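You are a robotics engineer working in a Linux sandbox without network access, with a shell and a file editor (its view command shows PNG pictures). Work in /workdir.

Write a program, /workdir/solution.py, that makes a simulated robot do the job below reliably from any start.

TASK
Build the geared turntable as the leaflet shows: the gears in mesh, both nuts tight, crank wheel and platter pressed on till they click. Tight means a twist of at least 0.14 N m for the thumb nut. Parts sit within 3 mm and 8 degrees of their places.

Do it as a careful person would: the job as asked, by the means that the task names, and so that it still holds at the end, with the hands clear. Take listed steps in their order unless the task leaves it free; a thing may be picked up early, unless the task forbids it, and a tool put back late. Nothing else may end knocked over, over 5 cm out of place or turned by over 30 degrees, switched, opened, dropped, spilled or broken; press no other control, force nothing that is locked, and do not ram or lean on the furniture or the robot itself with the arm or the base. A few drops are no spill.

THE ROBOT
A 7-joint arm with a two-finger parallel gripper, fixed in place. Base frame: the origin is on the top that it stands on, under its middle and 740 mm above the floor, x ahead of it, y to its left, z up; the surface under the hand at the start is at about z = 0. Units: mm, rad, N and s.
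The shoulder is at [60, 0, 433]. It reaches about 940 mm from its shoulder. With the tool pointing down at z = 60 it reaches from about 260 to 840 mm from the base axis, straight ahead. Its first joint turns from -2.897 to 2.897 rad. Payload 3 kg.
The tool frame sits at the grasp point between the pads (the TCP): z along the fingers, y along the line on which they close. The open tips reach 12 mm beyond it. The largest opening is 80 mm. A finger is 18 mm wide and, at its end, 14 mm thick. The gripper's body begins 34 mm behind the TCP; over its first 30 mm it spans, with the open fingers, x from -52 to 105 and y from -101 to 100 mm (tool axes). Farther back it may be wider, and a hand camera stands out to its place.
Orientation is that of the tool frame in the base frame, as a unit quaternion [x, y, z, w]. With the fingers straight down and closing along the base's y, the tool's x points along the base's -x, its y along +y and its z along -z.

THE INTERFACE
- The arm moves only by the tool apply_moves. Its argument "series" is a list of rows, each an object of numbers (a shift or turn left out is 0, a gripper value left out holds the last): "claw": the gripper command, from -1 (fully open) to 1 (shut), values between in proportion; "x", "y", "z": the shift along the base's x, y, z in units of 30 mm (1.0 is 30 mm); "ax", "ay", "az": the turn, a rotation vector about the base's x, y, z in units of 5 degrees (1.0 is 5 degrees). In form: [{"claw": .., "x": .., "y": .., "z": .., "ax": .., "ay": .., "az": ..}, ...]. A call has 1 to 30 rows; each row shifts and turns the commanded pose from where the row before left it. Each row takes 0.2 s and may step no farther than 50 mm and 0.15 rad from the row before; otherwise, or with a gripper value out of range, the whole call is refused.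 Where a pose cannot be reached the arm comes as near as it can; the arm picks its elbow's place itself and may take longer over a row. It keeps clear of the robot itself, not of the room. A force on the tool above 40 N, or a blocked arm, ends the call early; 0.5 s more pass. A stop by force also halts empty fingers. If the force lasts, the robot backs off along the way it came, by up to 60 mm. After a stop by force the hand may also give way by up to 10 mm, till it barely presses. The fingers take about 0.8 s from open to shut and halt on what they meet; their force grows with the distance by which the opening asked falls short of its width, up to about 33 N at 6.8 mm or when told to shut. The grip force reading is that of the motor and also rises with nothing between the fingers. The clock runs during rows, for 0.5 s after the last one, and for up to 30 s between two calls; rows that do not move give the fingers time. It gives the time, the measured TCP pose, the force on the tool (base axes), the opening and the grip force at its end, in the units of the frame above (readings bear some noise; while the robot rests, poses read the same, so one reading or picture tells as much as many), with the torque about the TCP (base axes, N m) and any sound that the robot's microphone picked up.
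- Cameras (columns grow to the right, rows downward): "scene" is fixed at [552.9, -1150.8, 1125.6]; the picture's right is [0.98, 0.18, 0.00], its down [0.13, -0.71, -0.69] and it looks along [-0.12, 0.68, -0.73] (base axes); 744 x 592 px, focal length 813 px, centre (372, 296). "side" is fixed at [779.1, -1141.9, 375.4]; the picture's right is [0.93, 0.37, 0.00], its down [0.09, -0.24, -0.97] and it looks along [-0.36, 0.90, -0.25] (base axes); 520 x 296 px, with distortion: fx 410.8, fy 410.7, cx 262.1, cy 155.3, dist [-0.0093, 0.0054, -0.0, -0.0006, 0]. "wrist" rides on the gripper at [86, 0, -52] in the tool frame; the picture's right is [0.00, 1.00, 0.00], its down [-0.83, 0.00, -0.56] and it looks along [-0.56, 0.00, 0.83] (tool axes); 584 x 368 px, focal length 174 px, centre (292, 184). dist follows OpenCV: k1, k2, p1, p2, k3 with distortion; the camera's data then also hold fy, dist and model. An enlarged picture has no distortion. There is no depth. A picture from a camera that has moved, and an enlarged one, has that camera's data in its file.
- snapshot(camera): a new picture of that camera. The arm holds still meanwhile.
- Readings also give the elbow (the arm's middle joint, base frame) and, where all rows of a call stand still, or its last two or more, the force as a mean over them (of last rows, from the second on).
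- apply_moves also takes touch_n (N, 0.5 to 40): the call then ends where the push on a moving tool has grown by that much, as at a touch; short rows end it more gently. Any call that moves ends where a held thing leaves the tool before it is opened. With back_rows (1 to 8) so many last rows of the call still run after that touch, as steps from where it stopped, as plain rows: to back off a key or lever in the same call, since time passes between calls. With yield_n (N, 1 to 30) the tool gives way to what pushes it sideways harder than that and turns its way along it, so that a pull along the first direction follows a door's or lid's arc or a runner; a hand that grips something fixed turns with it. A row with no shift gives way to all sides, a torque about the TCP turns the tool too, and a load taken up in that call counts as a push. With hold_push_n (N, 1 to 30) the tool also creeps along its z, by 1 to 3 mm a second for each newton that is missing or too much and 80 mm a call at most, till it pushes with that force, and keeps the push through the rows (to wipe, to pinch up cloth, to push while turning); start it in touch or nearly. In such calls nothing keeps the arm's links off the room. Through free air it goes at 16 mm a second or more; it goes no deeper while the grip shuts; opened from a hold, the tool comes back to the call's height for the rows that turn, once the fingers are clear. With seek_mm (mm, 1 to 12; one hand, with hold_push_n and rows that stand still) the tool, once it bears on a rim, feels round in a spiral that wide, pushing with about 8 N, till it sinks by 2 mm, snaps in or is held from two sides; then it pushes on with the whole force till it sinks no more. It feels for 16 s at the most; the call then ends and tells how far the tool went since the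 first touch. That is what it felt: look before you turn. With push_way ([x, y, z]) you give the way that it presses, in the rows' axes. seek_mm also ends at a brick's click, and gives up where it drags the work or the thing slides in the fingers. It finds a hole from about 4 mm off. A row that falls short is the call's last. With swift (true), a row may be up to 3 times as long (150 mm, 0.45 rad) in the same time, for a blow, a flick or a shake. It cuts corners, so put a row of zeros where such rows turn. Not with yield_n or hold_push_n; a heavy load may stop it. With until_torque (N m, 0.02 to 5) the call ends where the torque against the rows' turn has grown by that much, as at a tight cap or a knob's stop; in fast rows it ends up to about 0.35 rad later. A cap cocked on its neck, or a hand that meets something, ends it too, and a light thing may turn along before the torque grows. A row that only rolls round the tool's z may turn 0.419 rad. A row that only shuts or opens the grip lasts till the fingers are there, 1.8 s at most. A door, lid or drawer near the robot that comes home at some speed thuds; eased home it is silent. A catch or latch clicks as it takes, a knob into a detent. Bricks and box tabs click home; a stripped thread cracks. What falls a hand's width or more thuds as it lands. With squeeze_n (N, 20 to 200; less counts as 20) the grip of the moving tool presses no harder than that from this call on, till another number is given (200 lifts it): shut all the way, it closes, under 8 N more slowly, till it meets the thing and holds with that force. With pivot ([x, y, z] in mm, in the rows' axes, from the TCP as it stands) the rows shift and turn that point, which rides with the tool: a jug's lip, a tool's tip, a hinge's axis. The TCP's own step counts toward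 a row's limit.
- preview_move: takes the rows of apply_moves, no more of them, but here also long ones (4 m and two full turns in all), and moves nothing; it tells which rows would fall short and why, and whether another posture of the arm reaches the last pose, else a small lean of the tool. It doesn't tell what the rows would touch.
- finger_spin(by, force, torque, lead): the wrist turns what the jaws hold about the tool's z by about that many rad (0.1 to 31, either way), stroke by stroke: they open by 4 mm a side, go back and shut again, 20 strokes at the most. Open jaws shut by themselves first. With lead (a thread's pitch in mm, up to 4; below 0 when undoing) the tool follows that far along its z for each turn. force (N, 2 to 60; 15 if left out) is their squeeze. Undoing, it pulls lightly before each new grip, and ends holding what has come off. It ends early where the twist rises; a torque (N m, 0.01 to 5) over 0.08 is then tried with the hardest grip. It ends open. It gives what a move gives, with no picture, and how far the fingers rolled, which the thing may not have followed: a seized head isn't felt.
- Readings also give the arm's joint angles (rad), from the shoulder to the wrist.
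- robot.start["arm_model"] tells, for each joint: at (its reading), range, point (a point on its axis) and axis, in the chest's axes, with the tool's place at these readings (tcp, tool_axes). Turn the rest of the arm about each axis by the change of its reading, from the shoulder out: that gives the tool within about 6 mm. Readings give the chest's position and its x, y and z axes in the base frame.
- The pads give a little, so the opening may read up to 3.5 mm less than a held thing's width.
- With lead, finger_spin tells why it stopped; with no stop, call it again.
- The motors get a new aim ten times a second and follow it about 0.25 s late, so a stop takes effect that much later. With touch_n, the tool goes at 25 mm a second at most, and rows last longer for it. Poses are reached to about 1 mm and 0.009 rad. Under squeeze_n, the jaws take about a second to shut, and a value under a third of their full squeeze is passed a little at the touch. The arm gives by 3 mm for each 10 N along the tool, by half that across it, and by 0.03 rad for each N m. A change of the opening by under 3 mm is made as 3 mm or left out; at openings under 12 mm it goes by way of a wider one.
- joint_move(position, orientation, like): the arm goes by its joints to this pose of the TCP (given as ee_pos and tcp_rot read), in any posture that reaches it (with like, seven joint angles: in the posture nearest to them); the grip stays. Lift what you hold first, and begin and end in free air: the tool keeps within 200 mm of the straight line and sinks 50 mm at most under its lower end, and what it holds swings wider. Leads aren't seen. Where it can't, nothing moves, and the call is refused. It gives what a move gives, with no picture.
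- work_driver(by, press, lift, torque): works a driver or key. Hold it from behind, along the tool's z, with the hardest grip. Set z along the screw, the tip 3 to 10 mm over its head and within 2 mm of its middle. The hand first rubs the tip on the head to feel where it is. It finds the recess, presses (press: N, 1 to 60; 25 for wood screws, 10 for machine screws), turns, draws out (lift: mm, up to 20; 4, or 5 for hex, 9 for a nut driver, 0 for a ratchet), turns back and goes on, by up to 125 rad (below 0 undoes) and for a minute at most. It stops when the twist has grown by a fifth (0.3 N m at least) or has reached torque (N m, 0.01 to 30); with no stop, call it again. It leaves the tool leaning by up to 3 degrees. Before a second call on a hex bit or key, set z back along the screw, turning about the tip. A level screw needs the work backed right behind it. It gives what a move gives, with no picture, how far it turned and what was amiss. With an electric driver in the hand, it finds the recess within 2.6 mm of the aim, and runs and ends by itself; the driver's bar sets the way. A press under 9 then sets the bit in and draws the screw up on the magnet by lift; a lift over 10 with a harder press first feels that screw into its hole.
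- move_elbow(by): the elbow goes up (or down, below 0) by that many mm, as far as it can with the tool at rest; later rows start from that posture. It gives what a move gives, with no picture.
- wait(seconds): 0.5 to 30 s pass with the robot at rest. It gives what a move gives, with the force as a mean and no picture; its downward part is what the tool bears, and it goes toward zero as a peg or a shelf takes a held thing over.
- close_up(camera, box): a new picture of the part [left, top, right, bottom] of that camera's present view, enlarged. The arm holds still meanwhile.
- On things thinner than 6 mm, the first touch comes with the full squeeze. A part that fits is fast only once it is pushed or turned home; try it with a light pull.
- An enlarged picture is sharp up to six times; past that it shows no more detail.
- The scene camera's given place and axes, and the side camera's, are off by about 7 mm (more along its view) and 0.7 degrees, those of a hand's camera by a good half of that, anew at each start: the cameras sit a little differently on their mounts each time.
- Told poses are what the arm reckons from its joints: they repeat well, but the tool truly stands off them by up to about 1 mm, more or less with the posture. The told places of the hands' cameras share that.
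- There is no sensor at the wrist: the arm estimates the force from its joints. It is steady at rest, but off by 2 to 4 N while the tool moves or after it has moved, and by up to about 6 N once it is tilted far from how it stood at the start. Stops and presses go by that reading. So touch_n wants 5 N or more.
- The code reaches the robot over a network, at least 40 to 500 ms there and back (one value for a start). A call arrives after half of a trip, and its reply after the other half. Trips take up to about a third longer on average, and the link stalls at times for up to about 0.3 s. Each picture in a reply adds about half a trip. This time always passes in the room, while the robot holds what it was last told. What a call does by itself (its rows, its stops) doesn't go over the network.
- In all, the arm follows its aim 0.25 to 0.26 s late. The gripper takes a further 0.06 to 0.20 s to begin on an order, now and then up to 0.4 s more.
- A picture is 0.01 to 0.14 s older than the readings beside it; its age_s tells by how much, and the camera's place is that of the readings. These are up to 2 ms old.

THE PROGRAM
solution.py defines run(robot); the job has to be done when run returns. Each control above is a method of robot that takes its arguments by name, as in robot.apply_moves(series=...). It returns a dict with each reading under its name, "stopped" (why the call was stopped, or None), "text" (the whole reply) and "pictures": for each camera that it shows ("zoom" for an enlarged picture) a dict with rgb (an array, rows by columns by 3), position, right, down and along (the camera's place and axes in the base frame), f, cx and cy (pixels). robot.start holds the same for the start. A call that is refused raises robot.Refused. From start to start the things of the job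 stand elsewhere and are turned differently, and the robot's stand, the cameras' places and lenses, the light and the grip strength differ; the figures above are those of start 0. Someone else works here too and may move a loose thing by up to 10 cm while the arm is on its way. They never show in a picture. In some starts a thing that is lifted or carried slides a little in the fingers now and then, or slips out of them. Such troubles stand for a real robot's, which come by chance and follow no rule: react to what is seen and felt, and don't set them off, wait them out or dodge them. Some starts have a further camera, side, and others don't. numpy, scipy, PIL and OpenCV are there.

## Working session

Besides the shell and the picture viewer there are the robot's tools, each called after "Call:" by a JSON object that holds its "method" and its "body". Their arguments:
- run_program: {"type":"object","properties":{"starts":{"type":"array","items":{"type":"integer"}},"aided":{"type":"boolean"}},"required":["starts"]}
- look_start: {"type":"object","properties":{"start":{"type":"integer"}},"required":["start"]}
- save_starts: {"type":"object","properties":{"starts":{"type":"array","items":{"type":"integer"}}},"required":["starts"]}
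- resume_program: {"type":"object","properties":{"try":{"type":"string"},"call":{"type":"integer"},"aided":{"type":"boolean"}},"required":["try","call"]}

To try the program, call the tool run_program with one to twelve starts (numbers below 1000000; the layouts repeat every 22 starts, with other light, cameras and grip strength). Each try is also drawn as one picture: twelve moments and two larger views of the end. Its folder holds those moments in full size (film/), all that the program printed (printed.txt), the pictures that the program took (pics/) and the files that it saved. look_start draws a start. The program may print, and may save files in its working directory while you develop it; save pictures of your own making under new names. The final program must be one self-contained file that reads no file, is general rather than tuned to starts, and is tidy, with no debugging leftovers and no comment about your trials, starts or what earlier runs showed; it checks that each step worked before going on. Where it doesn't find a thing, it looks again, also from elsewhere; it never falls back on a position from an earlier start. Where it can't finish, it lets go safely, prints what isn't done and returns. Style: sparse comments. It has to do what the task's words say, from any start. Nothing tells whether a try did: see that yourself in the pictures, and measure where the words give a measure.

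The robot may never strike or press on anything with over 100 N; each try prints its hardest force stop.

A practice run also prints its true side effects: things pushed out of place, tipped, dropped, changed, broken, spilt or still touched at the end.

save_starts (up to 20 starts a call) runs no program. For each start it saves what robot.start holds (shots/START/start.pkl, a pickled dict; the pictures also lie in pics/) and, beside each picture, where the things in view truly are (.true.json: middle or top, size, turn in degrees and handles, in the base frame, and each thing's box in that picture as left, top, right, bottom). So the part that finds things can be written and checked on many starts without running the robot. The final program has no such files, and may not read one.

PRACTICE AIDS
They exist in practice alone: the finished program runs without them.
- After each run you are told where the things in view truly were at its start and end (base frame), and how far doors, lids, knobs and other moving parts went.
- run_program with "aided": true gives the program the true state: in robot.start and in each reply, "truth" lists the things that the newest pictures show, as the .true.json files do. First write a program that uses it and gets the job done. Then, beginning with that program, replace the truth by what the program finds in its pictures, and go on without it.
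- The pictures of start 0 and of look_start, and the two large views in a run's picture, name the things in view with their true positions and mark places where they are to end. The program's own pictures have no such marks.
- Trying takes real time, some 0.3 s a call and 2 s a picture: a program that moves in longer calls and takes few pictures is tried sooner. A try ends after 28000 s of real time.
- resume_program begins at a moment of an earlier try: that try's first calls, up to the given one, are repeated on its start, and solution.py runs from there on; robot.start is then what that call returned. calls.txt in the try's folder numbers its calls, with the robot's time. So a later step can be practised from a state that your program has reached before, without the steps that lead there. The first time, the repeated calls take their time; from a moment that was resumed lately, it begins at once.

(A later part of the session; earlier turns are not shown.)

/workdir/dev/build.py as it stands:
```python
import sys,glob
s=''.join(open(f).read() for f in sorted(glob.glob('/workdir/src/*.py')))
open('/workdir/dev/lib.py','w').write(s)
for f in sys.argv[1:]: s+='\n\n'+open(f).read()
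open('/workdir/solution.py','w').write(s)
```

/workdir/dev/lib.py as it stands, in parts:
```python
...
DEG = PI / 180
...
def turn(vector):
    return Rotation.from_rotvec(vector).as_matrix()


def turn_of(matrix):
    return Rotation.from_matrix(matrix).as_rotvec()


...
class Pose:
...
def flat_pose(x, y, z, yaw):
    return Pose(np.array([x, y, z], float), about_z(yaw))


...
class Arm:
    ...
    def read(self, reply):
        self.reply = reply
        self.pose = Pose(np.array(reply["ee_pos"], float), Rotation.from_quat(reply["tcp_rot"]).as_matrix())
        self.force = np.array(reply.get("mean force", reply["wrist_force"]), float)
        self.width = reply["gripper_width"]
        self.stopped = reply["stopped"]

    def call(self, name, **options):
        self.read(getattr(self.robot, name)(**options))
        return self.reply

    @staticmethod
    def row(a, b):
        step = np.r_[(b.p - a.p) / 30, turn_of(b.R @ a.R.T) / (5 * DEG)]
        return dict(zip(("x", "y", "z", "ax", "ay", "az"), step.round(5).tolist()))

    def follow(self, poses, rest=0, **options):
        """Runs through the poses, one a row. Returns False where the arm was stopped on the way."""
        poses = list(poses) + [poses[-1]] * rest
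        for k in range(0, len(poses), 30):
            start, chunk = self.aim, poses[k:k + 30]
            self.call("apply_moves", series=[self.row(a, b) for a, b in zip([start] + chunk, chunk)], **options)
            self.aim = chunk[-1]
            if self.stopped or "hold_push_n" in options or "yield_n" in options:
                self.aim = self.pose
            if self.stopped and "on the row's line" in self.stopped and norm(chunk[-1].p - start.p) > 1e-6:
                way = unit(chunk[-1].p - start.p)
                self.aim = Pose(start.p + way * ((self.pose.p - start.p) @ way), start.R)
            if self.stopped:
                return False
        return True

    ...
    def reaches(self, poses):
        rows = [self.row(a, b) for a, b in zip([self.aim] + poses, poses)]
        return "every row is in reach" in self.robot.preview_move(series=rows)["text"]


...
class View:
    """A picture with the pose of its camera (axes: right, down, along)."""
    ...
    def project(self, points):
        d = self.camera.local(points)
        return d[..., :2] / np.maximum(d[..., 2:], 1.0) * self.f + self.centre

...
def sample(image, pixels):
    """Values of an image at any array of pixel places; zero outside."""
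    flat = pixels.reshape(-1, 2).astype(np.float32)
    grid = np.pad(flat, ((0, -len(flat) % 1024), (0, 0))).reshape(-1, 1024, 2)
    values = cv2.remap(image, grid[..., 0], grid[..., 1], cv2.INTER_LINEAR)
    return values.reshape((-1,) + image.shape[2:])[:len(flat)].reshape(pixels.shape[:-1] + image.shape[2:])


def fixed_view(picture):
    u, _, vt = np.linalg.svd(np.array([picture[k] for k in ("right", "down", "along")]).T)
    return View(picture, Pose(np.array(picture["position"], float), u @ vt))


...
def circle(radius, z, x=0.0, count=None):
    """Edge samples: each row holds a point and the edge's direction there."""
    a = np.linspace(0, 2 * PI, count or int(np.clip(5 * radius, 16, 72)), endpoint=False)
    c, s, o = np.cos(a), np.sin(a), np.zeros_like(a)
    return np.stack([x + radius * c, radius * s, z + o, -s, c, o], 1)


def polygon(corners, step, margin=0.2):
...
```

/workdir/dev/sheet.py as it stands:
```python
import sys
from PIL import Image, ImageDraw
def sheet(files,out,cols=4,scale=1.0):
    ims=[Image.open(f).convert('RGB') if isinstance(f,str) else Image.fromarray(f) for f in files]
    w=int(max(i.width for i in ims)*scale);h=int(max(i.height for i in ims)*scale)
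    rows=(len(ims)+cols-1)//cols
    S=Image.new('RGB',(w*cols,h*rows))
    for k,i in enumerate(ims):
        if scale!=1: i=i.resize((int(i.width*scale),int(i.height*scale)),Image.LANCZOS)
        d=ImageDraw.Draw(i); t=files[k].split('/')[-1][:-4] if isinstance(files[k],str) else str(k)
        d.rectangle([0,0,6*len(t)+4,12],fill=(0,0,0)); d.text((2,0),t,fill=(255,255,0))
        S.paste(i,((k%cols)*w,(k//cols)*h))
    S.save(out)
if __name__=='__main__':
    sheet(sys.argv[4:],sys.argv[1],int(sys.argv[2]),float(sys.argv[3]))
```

Call:
{"method": "run_program", "body": {"starts": [2,17,19], "aided": true}}

```text
start 2: the program ran to its end; ended at 86 s after 74 calls; force stops 0; side effects: none; picture: runs/010_start2/film.png
truly, at the start (base frame, mm): thrust bearing middle [313.0, -81.0, 4.0], turned -108.0 degrees; bridge pillar middle [344.0, 0.0, 18.0], turned 110.0 degrees; thrust bearing middle [285.0, 50.0, 4.0], turned -83.0 degrees; bridge pillar middle [286.0, 146.0, 18.0], turned -153.0 degrees; short spacer middle [497.0, 315.0, 8.0], turned -12.0 degrees; long spacer middle [486.0, -74.0, 13.0], turned -139.0 degrees; drive gear middle [470.0, 358.0, 24.0], turned -82.0 degrees; double gear middle [662.0, 469.0, 9.0], turned -55.0 degrees; double gear middle [422.0, 291.0, 9.0], turned -47.0 degrees; platter gear middle [764.0, 286.0, 15.0], turned -3.0 degrees; gear bridge middle [653.0, 154.0, 15.0], turned -127.0 degrees; thumb nut middle [392.0, 3.0, 6.0], turned -45.0 degrees; thumb nut middle [400.0, 191.0, 6.0], turned 145.0 degrees; crank wheel middle [570.0, 386.0, 20.0], turned -77.0 degrees; platter middle [431.0, 58.0, 10.0], turned 2.0 degrees; parts rest middle [653.0, 154.0, 6.0], turned -127.0 degrees
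truly, at the end (base frame, mm): bridge pillar middle [344.0, 0.0, 18.0], turned 110.0 degrees; thrust bearing middle [285.0, 50.0, 4.0], turned -83.0 degrees; bridge pillar middle [286.0, 146.0, 18.0], turned -153.0 degrees; short spacer middle [497.0, 315.0, 8.0], turned -12.0 degrees; long spacer middle [486.0, -74.0, 13.0], turned -139.0 degrees; drive gear middle [470.0, 358.0, 24.0], turned -82.0 degrees; double gear middle [662.0, 469.0, 9.0], turned -55.0 degrees; double gear middle [422.0, 291.0, 9.0], turned -47.0 degrees; platter gear middle [764.0, 286.0, 15.0], turned -3.0 degrees; gear bridge middle [653.0, 154.0, 15.0], turned -127.0 degrees; thumb nut middle [392.0, 3.0, 6.0], turned -45.0 degrees; thumb nut middle [400.0, 191.0, 6.0], turned 145.0 degrees; crank wheel middle [570.0, 386.0, 20.0], turned -77.0 degrees; platter middle [431.0, 58.0, 10.0], turned 2.0 degrees; turntable base middle [552.0, 226.0, 32.0], turned -135.0 degrees; parts rest middle [653.0, 154.0, 6.0], turned -127.0 degrees
go [ 465. -137.  330.] [-0.1  0.2  0.3] [-0.3 -0.2 -0.   2.6] 
go [563. 328. 310.] [-0.6  0.3  0.1] [0.2 0.3 0.4 2. ] 
go [439. 129. 310.] [-0.8  0.3  0.5] [ 0.  -0.   0.3  2.4] 
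go [547. 266. 310.] [-0.3 -0.4  0.1] [0.2 0.4 0.4 1.9] 
go [567. 245. 170.] [-0.5 -0.2  0.6] [0.1 0.5 0.3 2.2] 
go [582. 259. 115.] [-0.8  0.4  0.3] [0.2 0.8 0.3 1.8] 
go [571. 222. 110.] [-0.9 -0.2 -0.2] [0.3 0.6 0.1 2.1] 
go [545. 249. 110.] [-1.1  0.6  0.6] [-0.1  0.7  0.5  2.1] 
go [533. 229. 120.] [-1.6  0.1  0.3] [-0.3  0.7  0.7  2.2] 
go [546. 224. 125.] [-1.8 -0.1  0.6] [0.1 0.6 0.3 2.3] 
CAL [-1.92 -2.89  2.8 ] [ 3.01 -2.8  -2.4 ] [551.33 227.13   0.21] -135.28673492962793 []
go [317. -82. 110.] [-2.6 -0.5  1.1] [-0.2  0.3 -0.2  3. ] 
go [344.   0. 110.] [-2.2 -0.5  0.8] [ 0.1  0.3 -0.1  3. ] 
go [324.  59. 110.] [-2.7  0.1  0.7] [ 0.3  0.3 -0.1  3. ] 
go [287. 147. 110.] [-2.4  0.1  1. ] [ 0.7  0.3 -0.2  3. ] 
go [497. 315. 110.] [-2.9 -0.8  1.2] [0.4 0.6 0.2 2.2] 
go [486. -74. 110.] [-2.6 -1.1  1.5] [-0.2  0.4  0.   2.6] 
go [470. 358. 110.] [-2.3 -1.   1.4] [0.5 0.6 0.2 2.2] 
go [652. 461. 110.] [-3.2 -1.5  1.4] [0.5 1.1 0.2 1.2] 
go [422. 291. 110.] [-3.3 -1.4  1.4] [0.5 0.5 0.1 2.5] 
go [755. 282. 110.] [-3.3 -2.5  0.7] [0.3 1.1 0.1 1.2] 
go [653. 154. 110.] [-3.4 -2.4  1.3] [0.1 0.7 0.1 1.9] 
go [392.   3. 110.] [-3.3 -2.2  1.4] [-0.   0.3 -0.   2.9] 
go [400. 191. 110.] [-3.2 -1.9  1.1] [0.4 0.4 0.  2.7] 
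go [570. 386. 110.] [-3.7 -1.5  0.8] [0.5 0.8 0.1 1.8] 
go [431.  58. 110.] [-3.4 -2.   1.2] [0.1 0.4 0.  2.7]

start 17: the program ran to its end; ended at 89 s after 72 calls; force stops 0; side effects: none; picture: runs/010_start17/film.png
truly, at the start (base frame, mm): thrust bearing middle [416.0, 105.0, 4.0], turned -175.0 degrees; bridge pillar middle [756.0, 34.0, 18.0], turned 43.0 degrees; thrust bearing middle [640.0, 70.0, 4.0], turned 179.0 degrees; bridge pillar middle [546.0, 27.0, 18.0], turned -101.0 degrees; short spacer middle [508.0, 1.0, 8.0], turned 161.0 degrees; long spacer middle [479.0, 90.0, 13.0], turned -100.0 degrees; drive gear middle [305.0, 210.0, 24.0], turned 103.0 degrees; double gear middle [366.0, 24.0, 9.0], turned -72.0 degrees; double gear middle [264.0, 377.0, 9.0], turned -8.0 degrees; platter gear middle [260.0, -9.0, 15.0], turned 161.0 degrees; gear bridge middle [459.0, 289.0, 15.0], turned 8.0 degrees; thumb nut middle [815.0, 271.0, 6.0], turned -51.0 degrees; thumb nut middle [633.0, 265.0, 6.0], turned 132.0 degrees; crank wheel middle [326.0, 138.0, 20.0], turned 135.0 degrees; platter middle [736.0, 130.0, 10.0], turned 22.0 degrees; turntable base middle [500.0, 180.0, 32.0], turned 0.0 degrees
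truly, at the end (base frame, mm): thrust bearing middle [416.0, 105.0, 4.0], turned -175.0 degrees; bridge pillar middle [756.0, 34.0, 18.0], turned 43.0 degrees; thrust bearing middle [640.0, 70.0, 4.0], turned 179.0 degrees; bridge pillar middle [546.0, 27.0, 18.0], turned -101.0 degrees; short spacer middle [508.0, 1.0, 8.0], turned 161.0 degrees; long spacer middle [479.0, 90.0, 13.0], turned -100.0 degrees; drive gear middle [305.0, 210.0, 24.0], turned 103.0 degrees; double gear middle [366.0, 24.0, 9.0], turned -72.0 degrees; double gear middle [264.0, 377.0, 9.0], turned -8.0 degrees; platter gear middle [260.0, -9.0, 15.0], turned 161.0 degrees; gear bridge middle [459.0, 289.0, 15.0], turned 8.0 degrees; thumb nut middle [815.0, 271.0, 6.0], turned -51.0 degrees; thumb nut middle [633.0, 265.0, 6.0], turned 132.0 degrees; crank wheel middle [326.0, 138.0, 20.0], turned 135.0 degrees; platter middle [736.0, 130.0, 10.0], turned 22.0 degrees; turntable base middle [500.0, 180.0, 32.0], turned 0.0 degrees
go [484. -24. 330.] [-0.4  0.2  0.2] [ 0.  -0.2 -0.1  2.6] 
go [362. 262. 310.] [-0.2  0.3 -0.6] [ 0.4 -0.   0.3  2.4] 
go [637. 164. 310.] [-0.1  0.4 -0.4] [0.2 0.3 0.1 1.9] 
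go [501. 190. 310.] [-0.   0.7 -0.4] [0.2 0.1 0.2 2.2] 
go [522. 181. 170.] [ 0.1  0.5 -0.7] [0.3 0.4 0.1 2.4] 
go [542. 181. 115.] [-0.2  0.5 -0.7] [0.2 0.6 0.2 2.1] 
go [509. 163. 110.] [-0.8  0.6 -0.8] [ 0.5  0.5 -0.1  2.4] 
go [509. 200. 110.] [-0.4  1.5 -0.1] [0.1 0.5 0.3 2.4] 
go [487. 194. 120.] [-0.7  1.9 -0.8] [-0.2  0.5  0.5  2.4] 
go [492. 181. 125.] [0.1 2.4 0.4] [ 0.6  0.4 -0.2  2.5] 
CAL [ 0.96 -0.96  2.02] [ 6.3  -9.6   5.37] [499.82 179.07  -0.16] -0.5491192324237698 [{'name': 'turntable base', 'centre': [500.0, 180.0, 32.0], 'size': [224.0, 80.0, 64.0], 'yaw': 0.0, 'tilt': 0, 'foot_top_z': [0.0, 64.0]}]
go [416. 105. 110.] [0. 2. 0.] [0.1 0.4 0.1 2.7] 
go [756.  34. 110.] [-0.1  2.2  0.2] [-0.1  0.9  0.2  1.5] 
go [640.  70. 110.] [0.3 2.3 0. ] [-0.1  0.7  0.2  2. ] 
go [546.  27. 110.] [0.6 2.9 0.2] [-0.1  0.5  0.1  2.4] 
go [508.   1. 110.] [0.2 2.2 0.4] [-0.1  0.5  0.1  2.5] 
go [479.  90. 110.] [-0.1  2.7  0.1] [0.1 0.4 0.1 2.6] 
go [305. 210. 110.] [-0.3  3.3  0.5] [ 0.7  0.3 -0.1  2.9] 
go [366.  24. 110.] [-0.2  3.1 -0.1] [ 0.1  0.3 -0.1  2.9] 
go [330. -12. 110.] [-0.4  2.7  0.1] [ 0.1  0.3 -0.3  3. ] 
go [459. 289. 110.] [-0.3  2.6 -0.3] [0.3 0.5 0.2 2.3] 
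go [766. 253. 110.] [-0.4  1.9 -0.4] [0.2 1.1 0.2 1.2] 
go [633. 265. 110.] [0.  2.1 0.2] [0.2 0.8 0.2 1.8] 
go [326. 138. 110.] [0.6 1.8 0. ] [ 0.5  0.3 -0.2  2.9] 
go [736. 130. 110.] [0.5 2.2 0. ] [0.  0.9 0.2 1.6]

start 19: the program ran to its end; ended at 84 s after 72 calls; force stops 0; side effects: none; picture: runs/010_start19/film.png
truly, at the start (base frame, mm): thrust bearing middle [665.0, 350.0, 4.0], turned -137.0 degrees; bridge pillar middle [734.0, -23.0, 18.0], turned -106.0 degrees; thrust bearing middle [756.0, 218.0, 4.0], turned 138.0 degrees; bridge pillar middle [556.0, 132.0, 18.0], turned 180.0 degrees; short spacer middle [750.0, 293.0, 8.0], turned -135.0 degrees; long spacer middle [719.0, 154.0, 13.0], turned -15.0 degrees; drive gear middle [604.0, 79.0, 24.0], turned -130.0 degrees; double gear middle [250.0, 213.0, 9.0], turned -58.0 degrees; double gear middle [292.0, 107.0, 9.0], turned -72.0 degrees; platter gear middle [307.0, 327.0, 15.0], turned -168.0 degrees; gear bridge middle [511.0, 351.0, 15.0], turned 20.0 degrees; thumb nut middle [747.0, 100.0, 6.0], turned -32.0 degrees; thumb nut middle [714.0, 408.0, 6.0], turned 39.0 degrees; crank wheel middle [413.0, 138.0, 20.0], turned 111.0 degrees; platter middle [860.0, 225.0, 10.0], turned 34.0 degrees; leaflet middle [454.0, 544.0, 133.0], turned 9.0 degrees
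truly, at the end (base frame, mm): thrust bearing middle [665.0, 350.0, 4.0], turned -137.0 degrees; bridge pillar middle [734.0, -23.0, 18.0], turned -106.0 degrees; thrust bearing middle [756.0, 218.0, 4.0], turned 138.0 degrees; bridge pillar middle [556.0, 132.0, 18.0], turned 180.0 degrees; short spacer middle [750.0, 293.0, 8.0], turned -135.0 degrees; long spacer middle [719.0, 154.0, 13.0], turned -15.0 degrees; drive gear middle [604.0, 79.0, 24.0], turned -130.0 degrees; double gear middle [250.0, 213.0, 9.0], turned -58.0 degrees; double gear middle [292.0, 107.0, 9.0], turned -72.0 degrees; platter gear middle [307.0, 327.0, 15.0], turned -168.0 degrees; gear bridge middle [511.0, 351.0, 15.0], turned 20.0 degrees; thumb nut middle [747.0, 100.0, 6.0], turned -32.0 degrees; thumb nut middle [714.0, 408.0, 6.0], turned 39.0 degrees; crank wheel middle [413.0, 138.0, 20.0], turned 111.0 degrees; platter middle [860.0, 225.0, 10.0], turned 34.0 degrees; turntable base middle [550.0, 230.0, 32.0], turned 0.0 degrees
go [448. 336. 330.] [-0.2 -0.1  0.2] [0.7 0.  0.  2.3] 
go [383. 236. 310.] [0.1 0.6 0.2] [ 0.7 -0.1 -0.   2.4] 
go [636. 168. 310.] [0.4 0.2 0.1] [ 0.4  0.3 -0.2  2. ] 
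go [582. 219. 310.] [-0.1  0.7  0.1] [ 0.5  0.4 -0.1  1.9] 
go [571. 226. 170.] [-0.4 -0.5  0.2] [ 0.6  0.5 -0.2  2.2] 
go [591. 226. 115.] [-0.3  0.1  0.1] [ 0.4  0.7 -0.1  1.8] 
go [558. 208. 110.] [0.7 0.1 0.3] [ 0.8  0.6 -0.3  2.2] 
go [558. 245. 110.] [ 0.9  1.  -0.2] [0.3 0.6 0.1 2.1] 
go [536. 239. 120.] [0.9 0.8 0.1] [0.  0.6 0.4 2.2] 
go [541. 226. 125.] [0.8 1.3 0.5] [ 0.7  0.5 -0.2  2.3] 
CAL [4.88 0.52 2.92] [ 1.58 -3.07  3.72] [550.53 229.99   0.25] -0.18144992158581652 []
go [665. 350. 110.] [1.1 1.5 1.2] [ 0.5  0.9 -0.   1.5] 
go [734. -23. 110.] [1.7 0.9 0.8] [ 0.1  0.9 -0.2  1.6] 
go [756. 218. 110.] [1.3 1.  0.5] [ 0.4  1.  -0.1  1.3] 
go [556. 132. 110.] [1.1 1.1 1.1] [ 0.3  0.5 -0.1  2.3] 
go [750. 293. 110.] [2.  1.  0.9] [ 0.4  1.1 -0.1  1.2] 
go [719. 154. 110.] [1.9 1.  1.1] [ 0.3  0.9 -0.1  1.6] 
go [604.  79. 110.] [1.3 1.3 0.6] [ 0.3  0.6 -0.1  2.2] 
go [250. 213. 110.] [1.7 1.5 0.6] [0.8 0.3 0.1 3. ] 
go [305. 113. 110.] [2.1 1.6 0.9] [0.4 0.3 0.  3. ] 
go [307. 327. 110.] [2.  1.3 0.1] [ 0.9  0.4 -0.   2.6] 
go [511. 351. 110.] [1.9 1.3 0.6] [ 0.7  0.6 -0.1  2.1] 
go [747. 100. 110.] [2.2 1.3 0.8] [ 0.3  0.9 -0.2  1.5] 
go [413. 138. 110.] [2.5 0.9 0.7] [ 0.5  0.4 -0.   2.7] 
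go [782. 203. 110.] [1.6 0.3 0.5] [ 0.4  1.1 -0.2  1.2]
```

```bash
cd /workdir && cat > dev/exp1.py <<'E'
def run(robot):
    np.set_printoptions(precision=2,suppress=True,linewidth=200)
    p0=np.array(robot.start['ee_pos'])
    def mv(rows):
        r=robot.apply_moves(series=rows); return np.array(r['ee_pos'])-p0
    z=[{},{}]
    print('A',[mv([{'x':-1,'y':-1}]*3+z)[0].round(1) if k%2==0 else mv([{'x':1,'y':1}]*3+z) for k in range(12)][1::2])
    print('B',[mv([{'x':-0.10466}]*30)[0].round(1) if k%2==0 else mv([{'x':1.0466}]*3+z) for k in range(8)][1::2])
    print('C',[mv([{'x':-0.10133}]*30)[0].round(1) if k%2==0 else mv([{'x':1.0133}]*3+z) for k in range(8)][1::2])
    out=[]
    for k in range(6):
        mv([{'x':-1,'y':-1}]*3+z); robot.close_up(camera='wrist',box=[0,0,100,100]); out.append(mv([{'x':1,'y':1}]*3+z)); robot.close_up(camera='wrist',box=[0,0,100,100])
    print('D',out)
    out=[]
    for k in range(6):
        mv([{'x':-1,'y':-1,'az':1}]*3+z);  out.append(mv([{'x':1,'y':1,'az':-1}]*3+z))
    print('E',out)
    print('F',[mv([{'x':0.002}]*25) for k in range(4)])
    print('G',[mv([{'x':0.001}]*30) for k in range(4)])
E
python3 dev/build.py dev/exp1.py
```

```text
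(no output)
```

Call:
{"method": "run_program", "body": {"starts": [2], "aided": true}}

```text
start 2: the program ran to its end; ended at 174 s after 72 calls; force stops 0; side effects: none; picture: runs/011_start2/film.png
truly, at the start (base frame, mm): thrust bearing middle [313.0, -81.0, 4.0], turned -108.0 degrees; bridge pillar middle [344.0, 0.0, 18.0], turned 110.0 degrees; thrust bearing middle [285.0, 50.0, 4.0], turned -83.0 degrees; bridge pillar middle [286.0, 146.0, 18.0], turned -153.0 degrees; short spacer middle [497.0, 315.0, 8.0], turned -12.0 degrees; long spacer middle [486.0, -74.0, 13.0], turned -139.0 degrees; drive gear middle [470.0, 358.0, 24.0], turned -82.0 degrees; double gear middle [662.0, 469.0, 9.0], turned -55.0 degrees; double gear middle [422.0, 291.0, 9.0], turned -47.0 degrees; platter gear middle [764.0, 286.0, 15.0], turned -3.0 degrees; gear bridge middle [653.0, 154.0, 15.0], turned -127.0 degrees; thumb nut middle [392.0, 3.0, 6.0], turned -45.0 degrees; thumb nut middle [400.0, 191.0, 6.0], turned 145.0 degrees; crank wheel middle [570.0, 386.0, 20.0], turned -77.0 degrees; platter middle [431.0, 58.0, 10.0], turned 2.0 degrees; parts rest middle [653.0, 154.0, 6.0], turned -127.0 degrees
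truly, at the end (base frame, mm): thrust bearing middle [313.0, -81.0, 4.0], turned -108.0 degrees; bridge pillar middle [344.0, 0.0, 18.0], turned 110.0 degrees; thrust bearing middle [285.0, 50.0, 4.0], turned -83.0 degrees; bridge pillar middle [286.0, 146.0, 18.0], turned -153.0 degrees; short spacer middle [497.0, 315.0, 8.0], turned -12.0 degrees; long spacer middle [486.0, -74.0, 13.0], turned -139.0 degrees; drive gear middle [470.0, 358.0, 24.0], turned -82.0 degrees; double gear middle [662.0, 469.0, 9.0], turned -55.0 degrees; double gear middle [422.0, 291.0, 9.0], turned -47.0 degrees; platter gear middle [764.0, 286.0, 15.0], turned -3.0 degrees; gear bridge middle [653.0, 154.0, 15.0], turned -127.0 degrees; thumb nut middle [392.0, 3.0, 6.0], turned -45.0 degrees; thumb nut middle [400.0, 191.0, 6.0], turned 145.0 degrees; crank wheel middle [570.0, 386.0, 20.0], turned -77.0 degrees; platter middle [431.0, 58.0, 10.0], turned 2.0 degrees; parts rest middle [653.0, 154.0, 6.0], turned -127.0 degrees
A [array([ 0.1,  0.4, -0.3]), array([0.2, 0.2, 0.4]), array([0.2, 0.6, 0. ]), array([0.2, 0.6, 0.1]), array([ 0. ,  0.4, -0.4]), array([-0.3,  0.6,  0. ])]
B [array([1. , 0.2, 0.4]), array([2.7, 0. , 0.2]), array([3.7, 0. , 0. ]), array([ 5. ,  0.2, -0.1])]
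C [array([ 6.2,  0.5, -0.2]), array([ 6.8,  0.7, -0.2]), array([ 8.3,  0.4, -0.2]), array([ 9.5,  0. , -0.1])]
D [array([ 9.6,  0.4, -0.2]), array([10. ,  0.3, -0.1]), array([9.1, 0.3, 0. ]), array([9.9, 0.5, 0.1]), array([ 9.8,  0.6, -0.2]), array([ 9.5,  0.2, -0.1])]
E [array([ 9.6,  0.5, -0.2]), array([9.9, 0.3, 0.2]), array([ 9.3,  0.5, -0.1]), array([ 9.9,  0.1, -0.3]), array([ 9.7,  0.9, -0.4]), array([9.6, 0.6, 0.1])]
F [array([11.9, -0.1,  0.1]), array([14.2,  0.3, -0.1]), array([17.2,  0.4, -0.3]), array([19.1, -0.3, -0.2])]
G [array([19.1, -0.3, -0.2]), array([19.1, -0.3, -0.2]), array([19.1, -0.3, -0.2]), array([19.1, -0.3, -0.2])]
```

```bash
cd /workdir && python3 - <<'E'
s=open('src/a_core.py').read()
old=s[s.index("    @staticmethod\n    def row"):s.index("            if self.stopped or \"hold_push_n\"")]
new='''    def rows(self, poses):
        """The rows through these poses, rounded as the controller rounds them, and where they end."""
        rows, at = [], self.aim
        for pose in poses:
            shift, twist = (pose.p - at.p).round(1), turn_of(pose.R @ at.R.T).round(3)
            rows.append(dict(zip(("x", "y", "z", "ax", "ay", "az"), np.r_[shift / 30, twist / (5 * DEG)].tolist())))
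            at = Pose(at.p + shift, turn(twist) @ at.R)
        return rows, at

    def follow(self, poses, rest=0, **options):
        """Runs through the poses, one a row. Returns False where the arm was stopped on the way."""
        poses = list(poses) + [poses[-1]] * rest
        for k in range(0, len(poses), 30):
            start, chunk = self.aim, poses[k:k + 30]
            rows, end = self.rows(chunk)
            self.call("apply_moves", series=rows, **options)
            self.aim = end
'''
s=s.replace(old,new)
s=s.replace("""        rows = [self.row(a, b) for a, b in zip([self.aim] + poses, poses)]
        return "every row is in reach" in self.robot.preview_move(series=rows)["text"]""","""        return "every row is in reach" in self.robot.preview_move(series=self.rows(poses)[0])["text"]""")
open('src/a_core.py','w').write(s)
E
python3 dev/build.py
cat > dev/data.py <<'E'
import sys; sys.path.insert(0,'/workdir/dev')
from lib import *
import pickle,json,glob
from sheet import sheet
np.set_printoptions(precision=2,suppress=True,linewidth=200)
def load(path):
    d=pickle.load(open(path,'rb')); mount=Pose(*d['mount']) if 'mount' in d else None; out=[]
    for e in d['views']:
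        tool=None if e['tool'] is None else Pose(*e['tool'])
        cam=Pose(*e['cam']) if tool is None or mount is None else tool@mount
        v=View(dict(rgb=cv2.imdecode(e['rgb'],1),f=e['f'],cx=e['cx'],cy=e['cy']),cam,tool); v.tag=e['tag']; v.thing=e.get('thing'); v.e=e; out.append(v)
    d['views']=out
    if 'base' in d: d['base']=Pose(*d['base'])
    return d
def draw(v,pts,col=(0,255,255),im=None,r=0):
    im=v.rgb.copy() if im is None else im
    for u in v.project(np.asarray(pts)[...,:3]).reshape(-1,2):
        if abs(u).max()<5000: cv2.circle(im,(int(round(u[0])),int(round(u[1]))),r,col,-1)
    return im
E
python3 - <<'E'
import sys; sys.path.insert(0,'dev')
from data import *
d=load('runs/010_start2/data.pkl')
sheet([v.rgb for v in d['views'] if v.tag=='near'],'pics/a.png',4,0.7)
sheet([v.rgb for s in (2,17,19) for v in load(f'runs/010_start{s}/data.pkl')['views'] if v.tag in('leaflet','whole')],'pics/b.png',4,0.7)
E
```

```text
(no output)
```

View /workdir/pics/a.png

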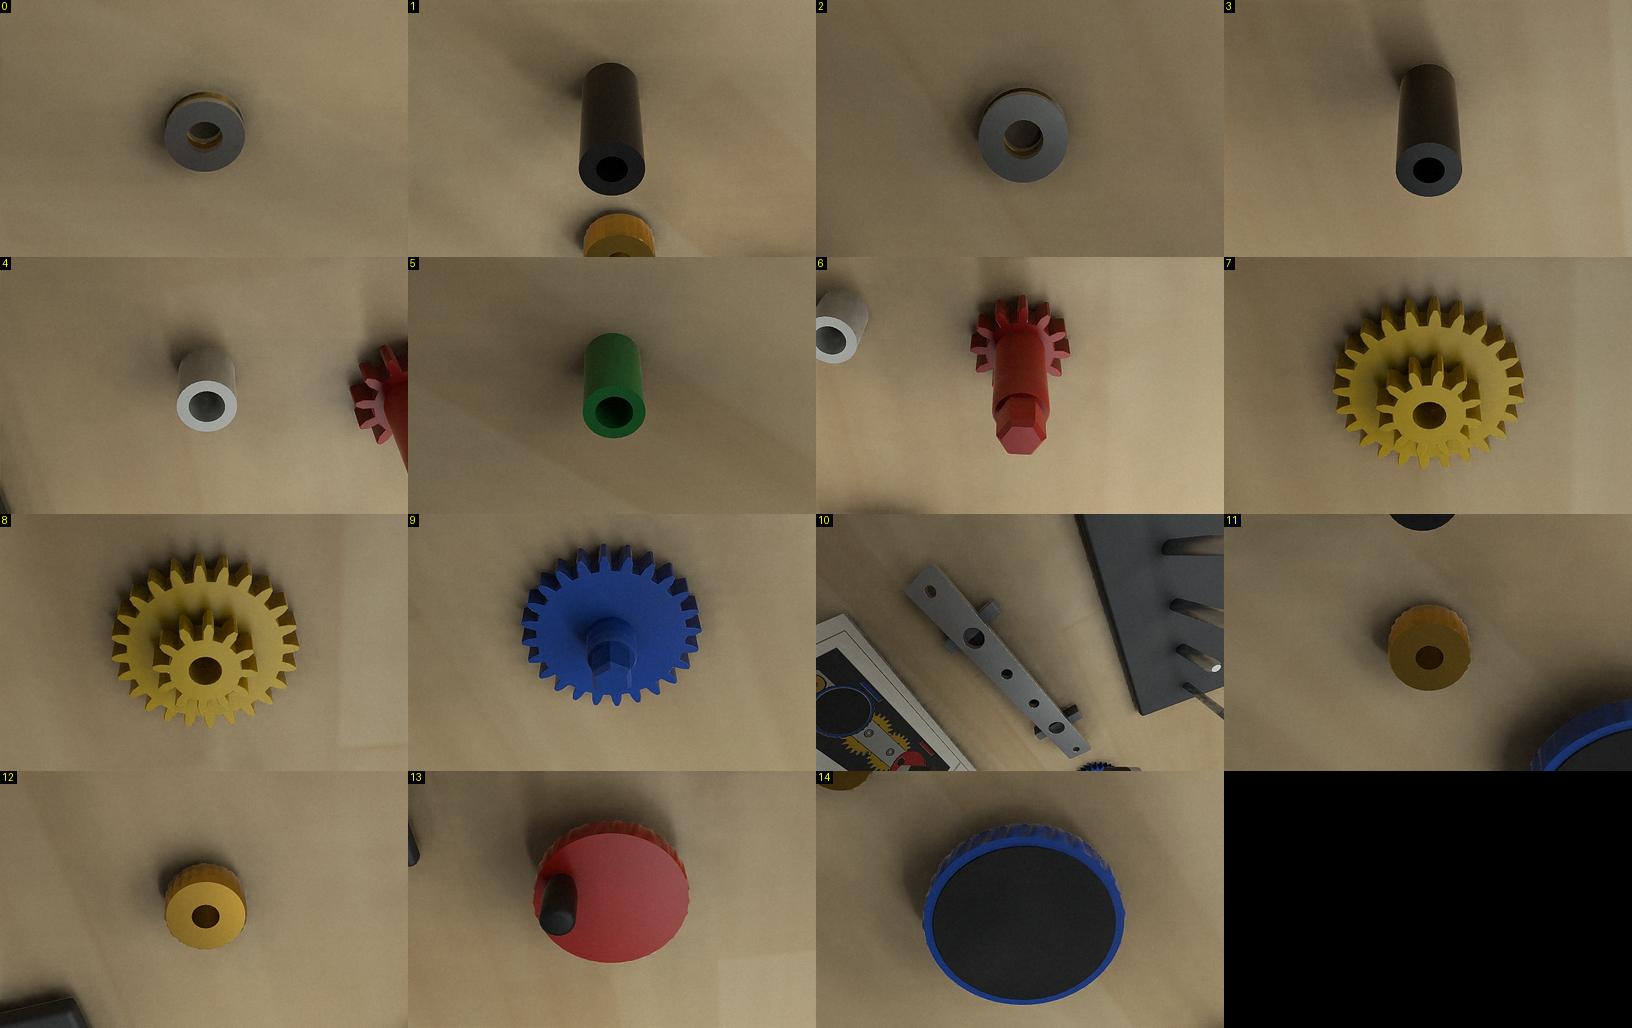

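View /workdir/pics/b.png

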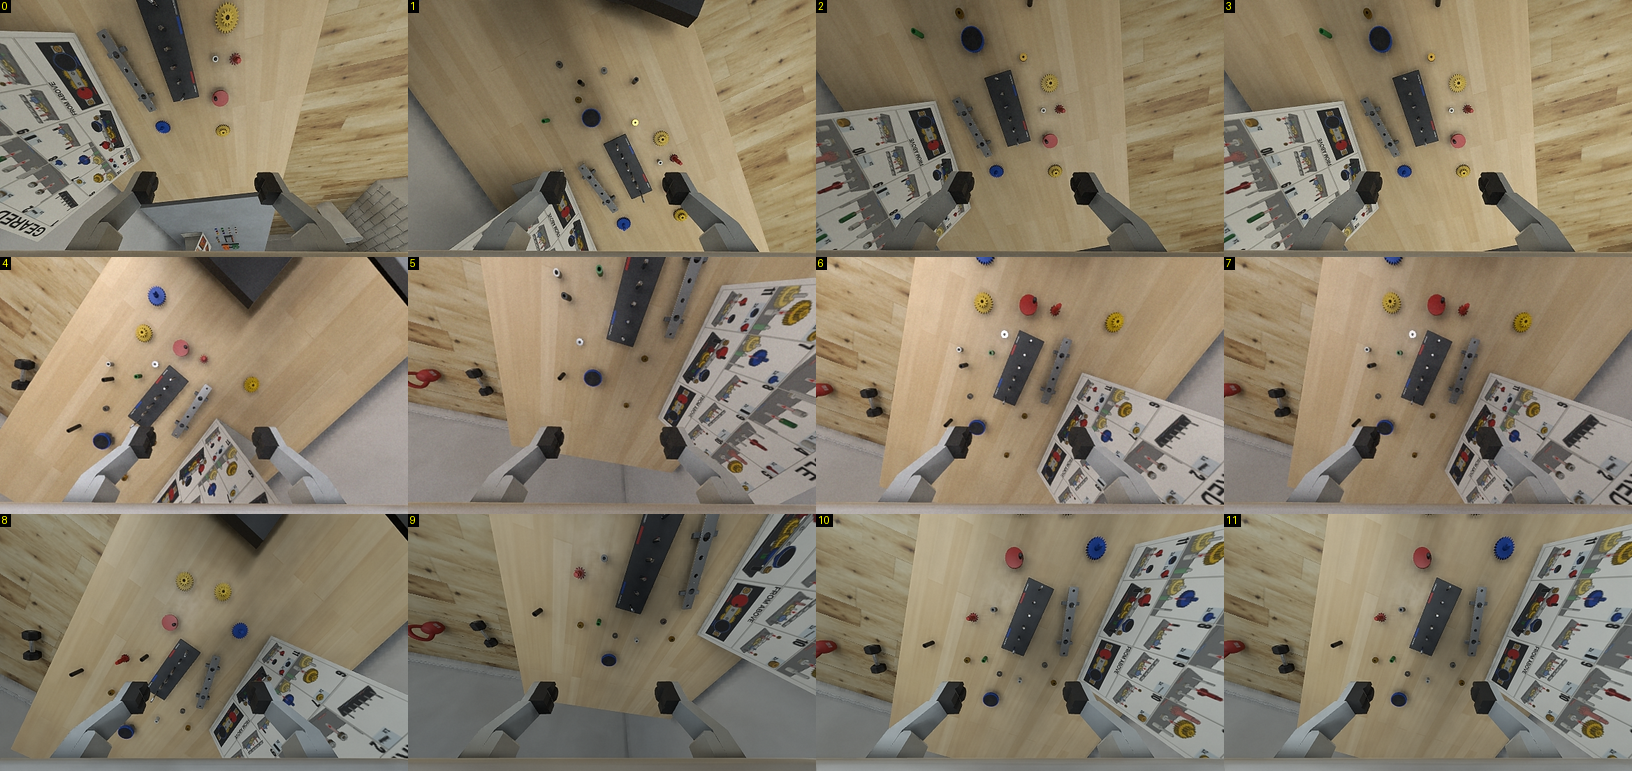

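```bash
cd /workdir && cat > dev/t2.py <<'E'
from data import *
def leaf_truth(s):
    for n in('scene','side','wrist'):
        try: T=json.load(open(f'/workdir/shots/{s}/pics/000_{n}.true.json'))['things']
        except FileNotFoundError: continue
        for t in T:
            if t['name']=='leaflet': return t
ims=[]
for s in (2,17,19):
    d=load(f'runs/010_start{s}/data.pkl'); t=leaf_truth(s); print(t)
    if t is None: continue
    L=flat_pose(*t['centre'][:2],0,t['yaw']*DEG)
    c=np.array([(-210,-96,0),(210,-96,0),(210,39,265),(-210,39,265)],float)
    E=polygon(c,6,0)
    for v in [d['views'][0]]+[v for v in d['views'] if v.tag=='whole'][::2]:
        ims.append(cv2.resize(draw(v,L(E[:,:3]),(255,0,255)),(584,368)))
sheet(ims,'pics/a.png',3)
E
python3 dev/t2.py
```

```text
None
None
{'name': 'leaflet', 'centre': [454.0, 544.0, 133.0], 'size': [420.0, 193.0, 265.0], 'yaw': 9.0, 'tilt': 0, 'foot_top_z': [0.0, 265.0], 'box': [467, 10, 744, 339]}
```

View /workdir/pics/a.png

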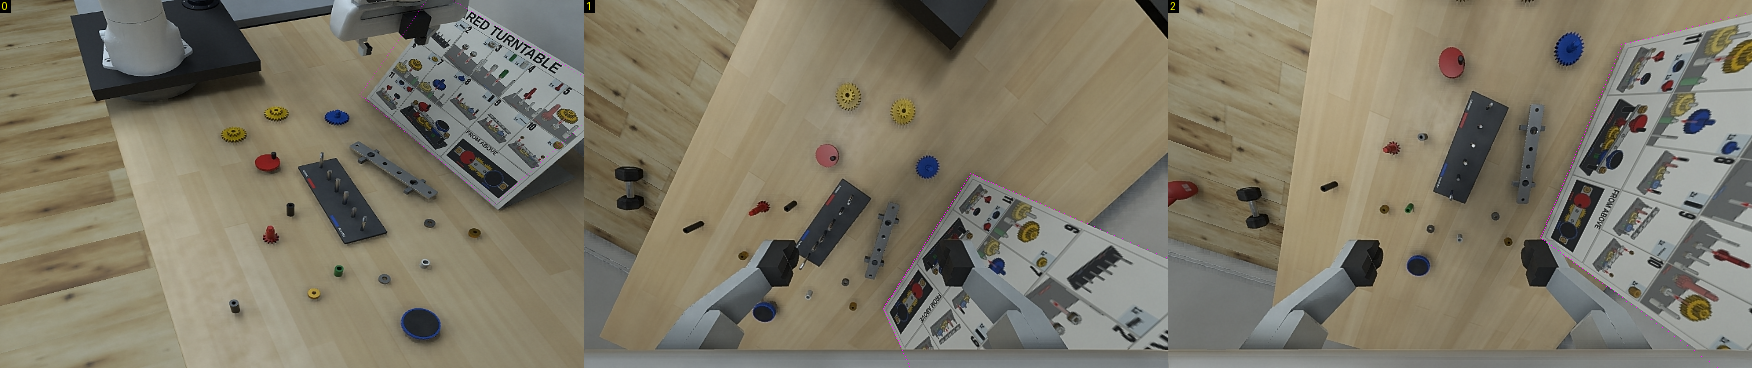

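```bash
cd /workdir && cat runs/010_start2/pics/027_zoom.json | head -40 | tr -d '\n ' ; cat > dev/t3.py <<'E'
from data import *
def rect(v,p,z,R,s=8,yaw=0):
    g=np.arange(-R,R,1/s); x,y=np.meshgrid(g,-g); P=flat_pose(p[0],p[1],0,yaw)(np.dstack([x,y,np.full_like(x,z)]))
    im=sample(v.rgb,v.project(P)); im=(255*(im/255.)**0.7).astype(np.uint8)
    for k in range(-int(R)//5*5,int(R)+1,5):
        for j in range(-int(R)//5*5,int(R)+1,5): cv2.circle(im,(int((k+R)*s),int((j+R)*s)),1,(0,255,255),-1)
    return im
if __name__=='__main__':
    ims=[]
    for s in (2,19):
        d=load(f'runs/010_start{s}/data.pkl')
        seen=set()
        for v in d['views']:
            if v.tag!='near' or v.thing['name'] in seen: continue
            t=v.thing; seen.add(t['name'])
            for n,z in(('double gear',8),('drive gear',8),('drive gear',47),('platter gear',8),('crank wheel',20),('platter',20)):
                if t['name']==n and (s==2 or n in('platter','crank wheel')): ims.append(rect(v,t['centre'],z,32,7,t['yaw']*DEG))
    sheet(ims,'pics/a.png',4)
E
python3 dev/t3.py
```

```text
{"position":[488.3,232.8,386.2],"right":[-0.4781,0.8783,0.0008],"down":[0.8433,0.4589,0.28],"along":[0.2456,0.1346,-0.96],"f":446.0,"cx":312.4,"cy":260.7,"age_s":0.057}
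```

View /workdir/pics/a.png

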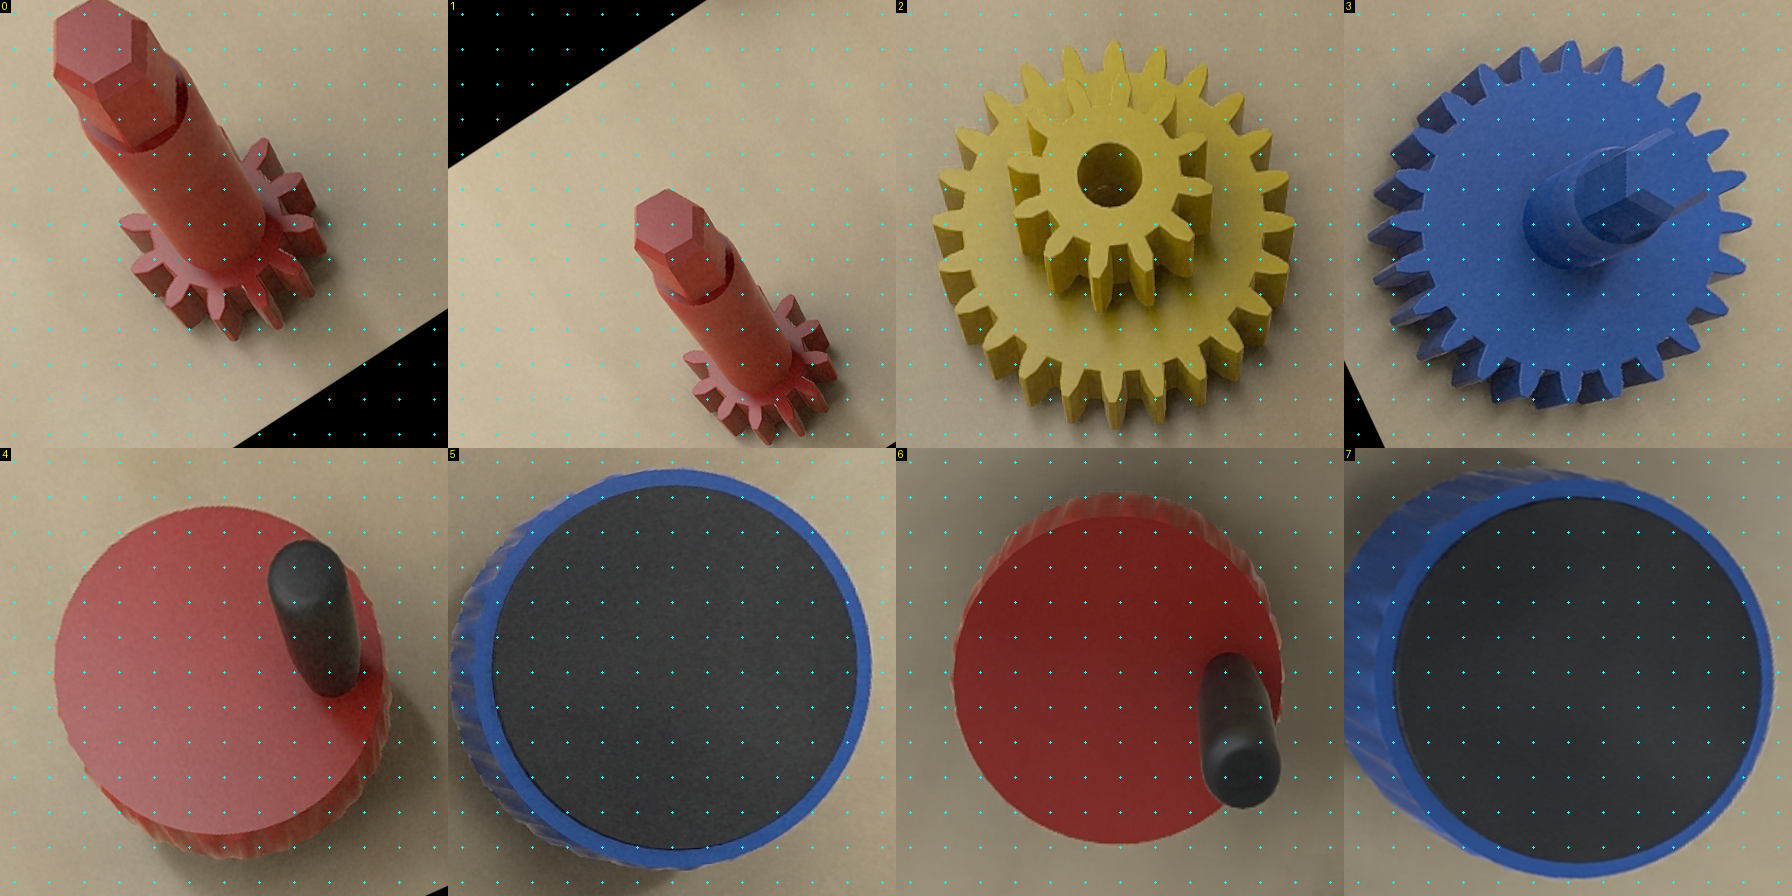

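```bash
cd /workdir && cat > dev/t4.py <<'E'
from data import *
from t3 import rect
ims=[]
for s in range(22):
    st=pickle.load(open(f'shots/{s}/start.pkl','rb'))
    if s<3 or not np.allclose(st['chest position'],[0,0,433],atol=1): print(s,st['chest position'],st['arm_model'][0] if isinstance(st['arm_model'],list) else str(st['arm_model'])[:300])
    if s in (0,2,5,8,13,17):
        v=fixed_view(st['pictures']['scene'])
        c=np.array([(-150,-150,100),(150,-150,100),(150,150,100),(-150,150,100)],float)
        ims.append(draw(v,polygon(c,12,0),(255,0,255),r=1)[:368,:584])
for s in (2,17,19):
    v=[v for v in load(f'runs/010_start{s}/data.pkl')['views'] if v.tag=='whole'][0 if s>2 else 1]
    ims.append(draw(v,polygon(c,12,0),(255,0,255),r=1))
sheet(ims,'pics/a.png',3,0.9)
E
python3 dev/t4.py
```

```text
0 [-0.0, 0.1, 432.9] {'at': [0.07016, -0.1412, 0.04608, 2.6234, 0.00977, 0.65816, 0.10751], 'range': [[-2.86234, 2.86234], [-1.72788, 1.72788], [-2.86234, 2.86234], [0.10472, 3.03687], [-2.86234, 2.86234], [-0.57596, 3.12414], [-3.64774, 2.07694]], 'point': [[60.0, 0.0, 0.0], [60.0, 0.0, 0.0], [15.6, -3.1, 312.9], [96.7
1 [0.2, 0.0, 432.9] {'at': [0.46897, -0.25115, -0.87249, 2.59496, -0.28903, 0.73129, -0.17069], 'range': [[-2.86234, 2.86234], [-1.72788, 1.72788], [-2.86234, 2.86234], [0.10472, 3.03687], [-2.86234, 2.86234], [-0.57596, 3.12414], [-3.64774, 2.07694]], 'point': [[60.0, 0.0, 0.0], [60.0, 0.0, 0.0], [-10.1, -35.5, 306.1]
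2 [0.0, 0.1, 433.0] {'at': [-0.31713, -0.11467, -0.00803, 2.62236, -0.00175, 0.6339, -0.32515], 'range': [[-2.86234, 2.86234], [-1.72788, 1.72788], [-2.86234, 2.86234], [0.10472, 3.03687], [-2.86234, 2.86234], [-0.57596, 3.12414], [-3.64774, 2.07694]], 'point': [[60.0, 0.0, 0.0], [60.0, 0.0, 0.0], [25.7, 11.3, 314.0], 
```

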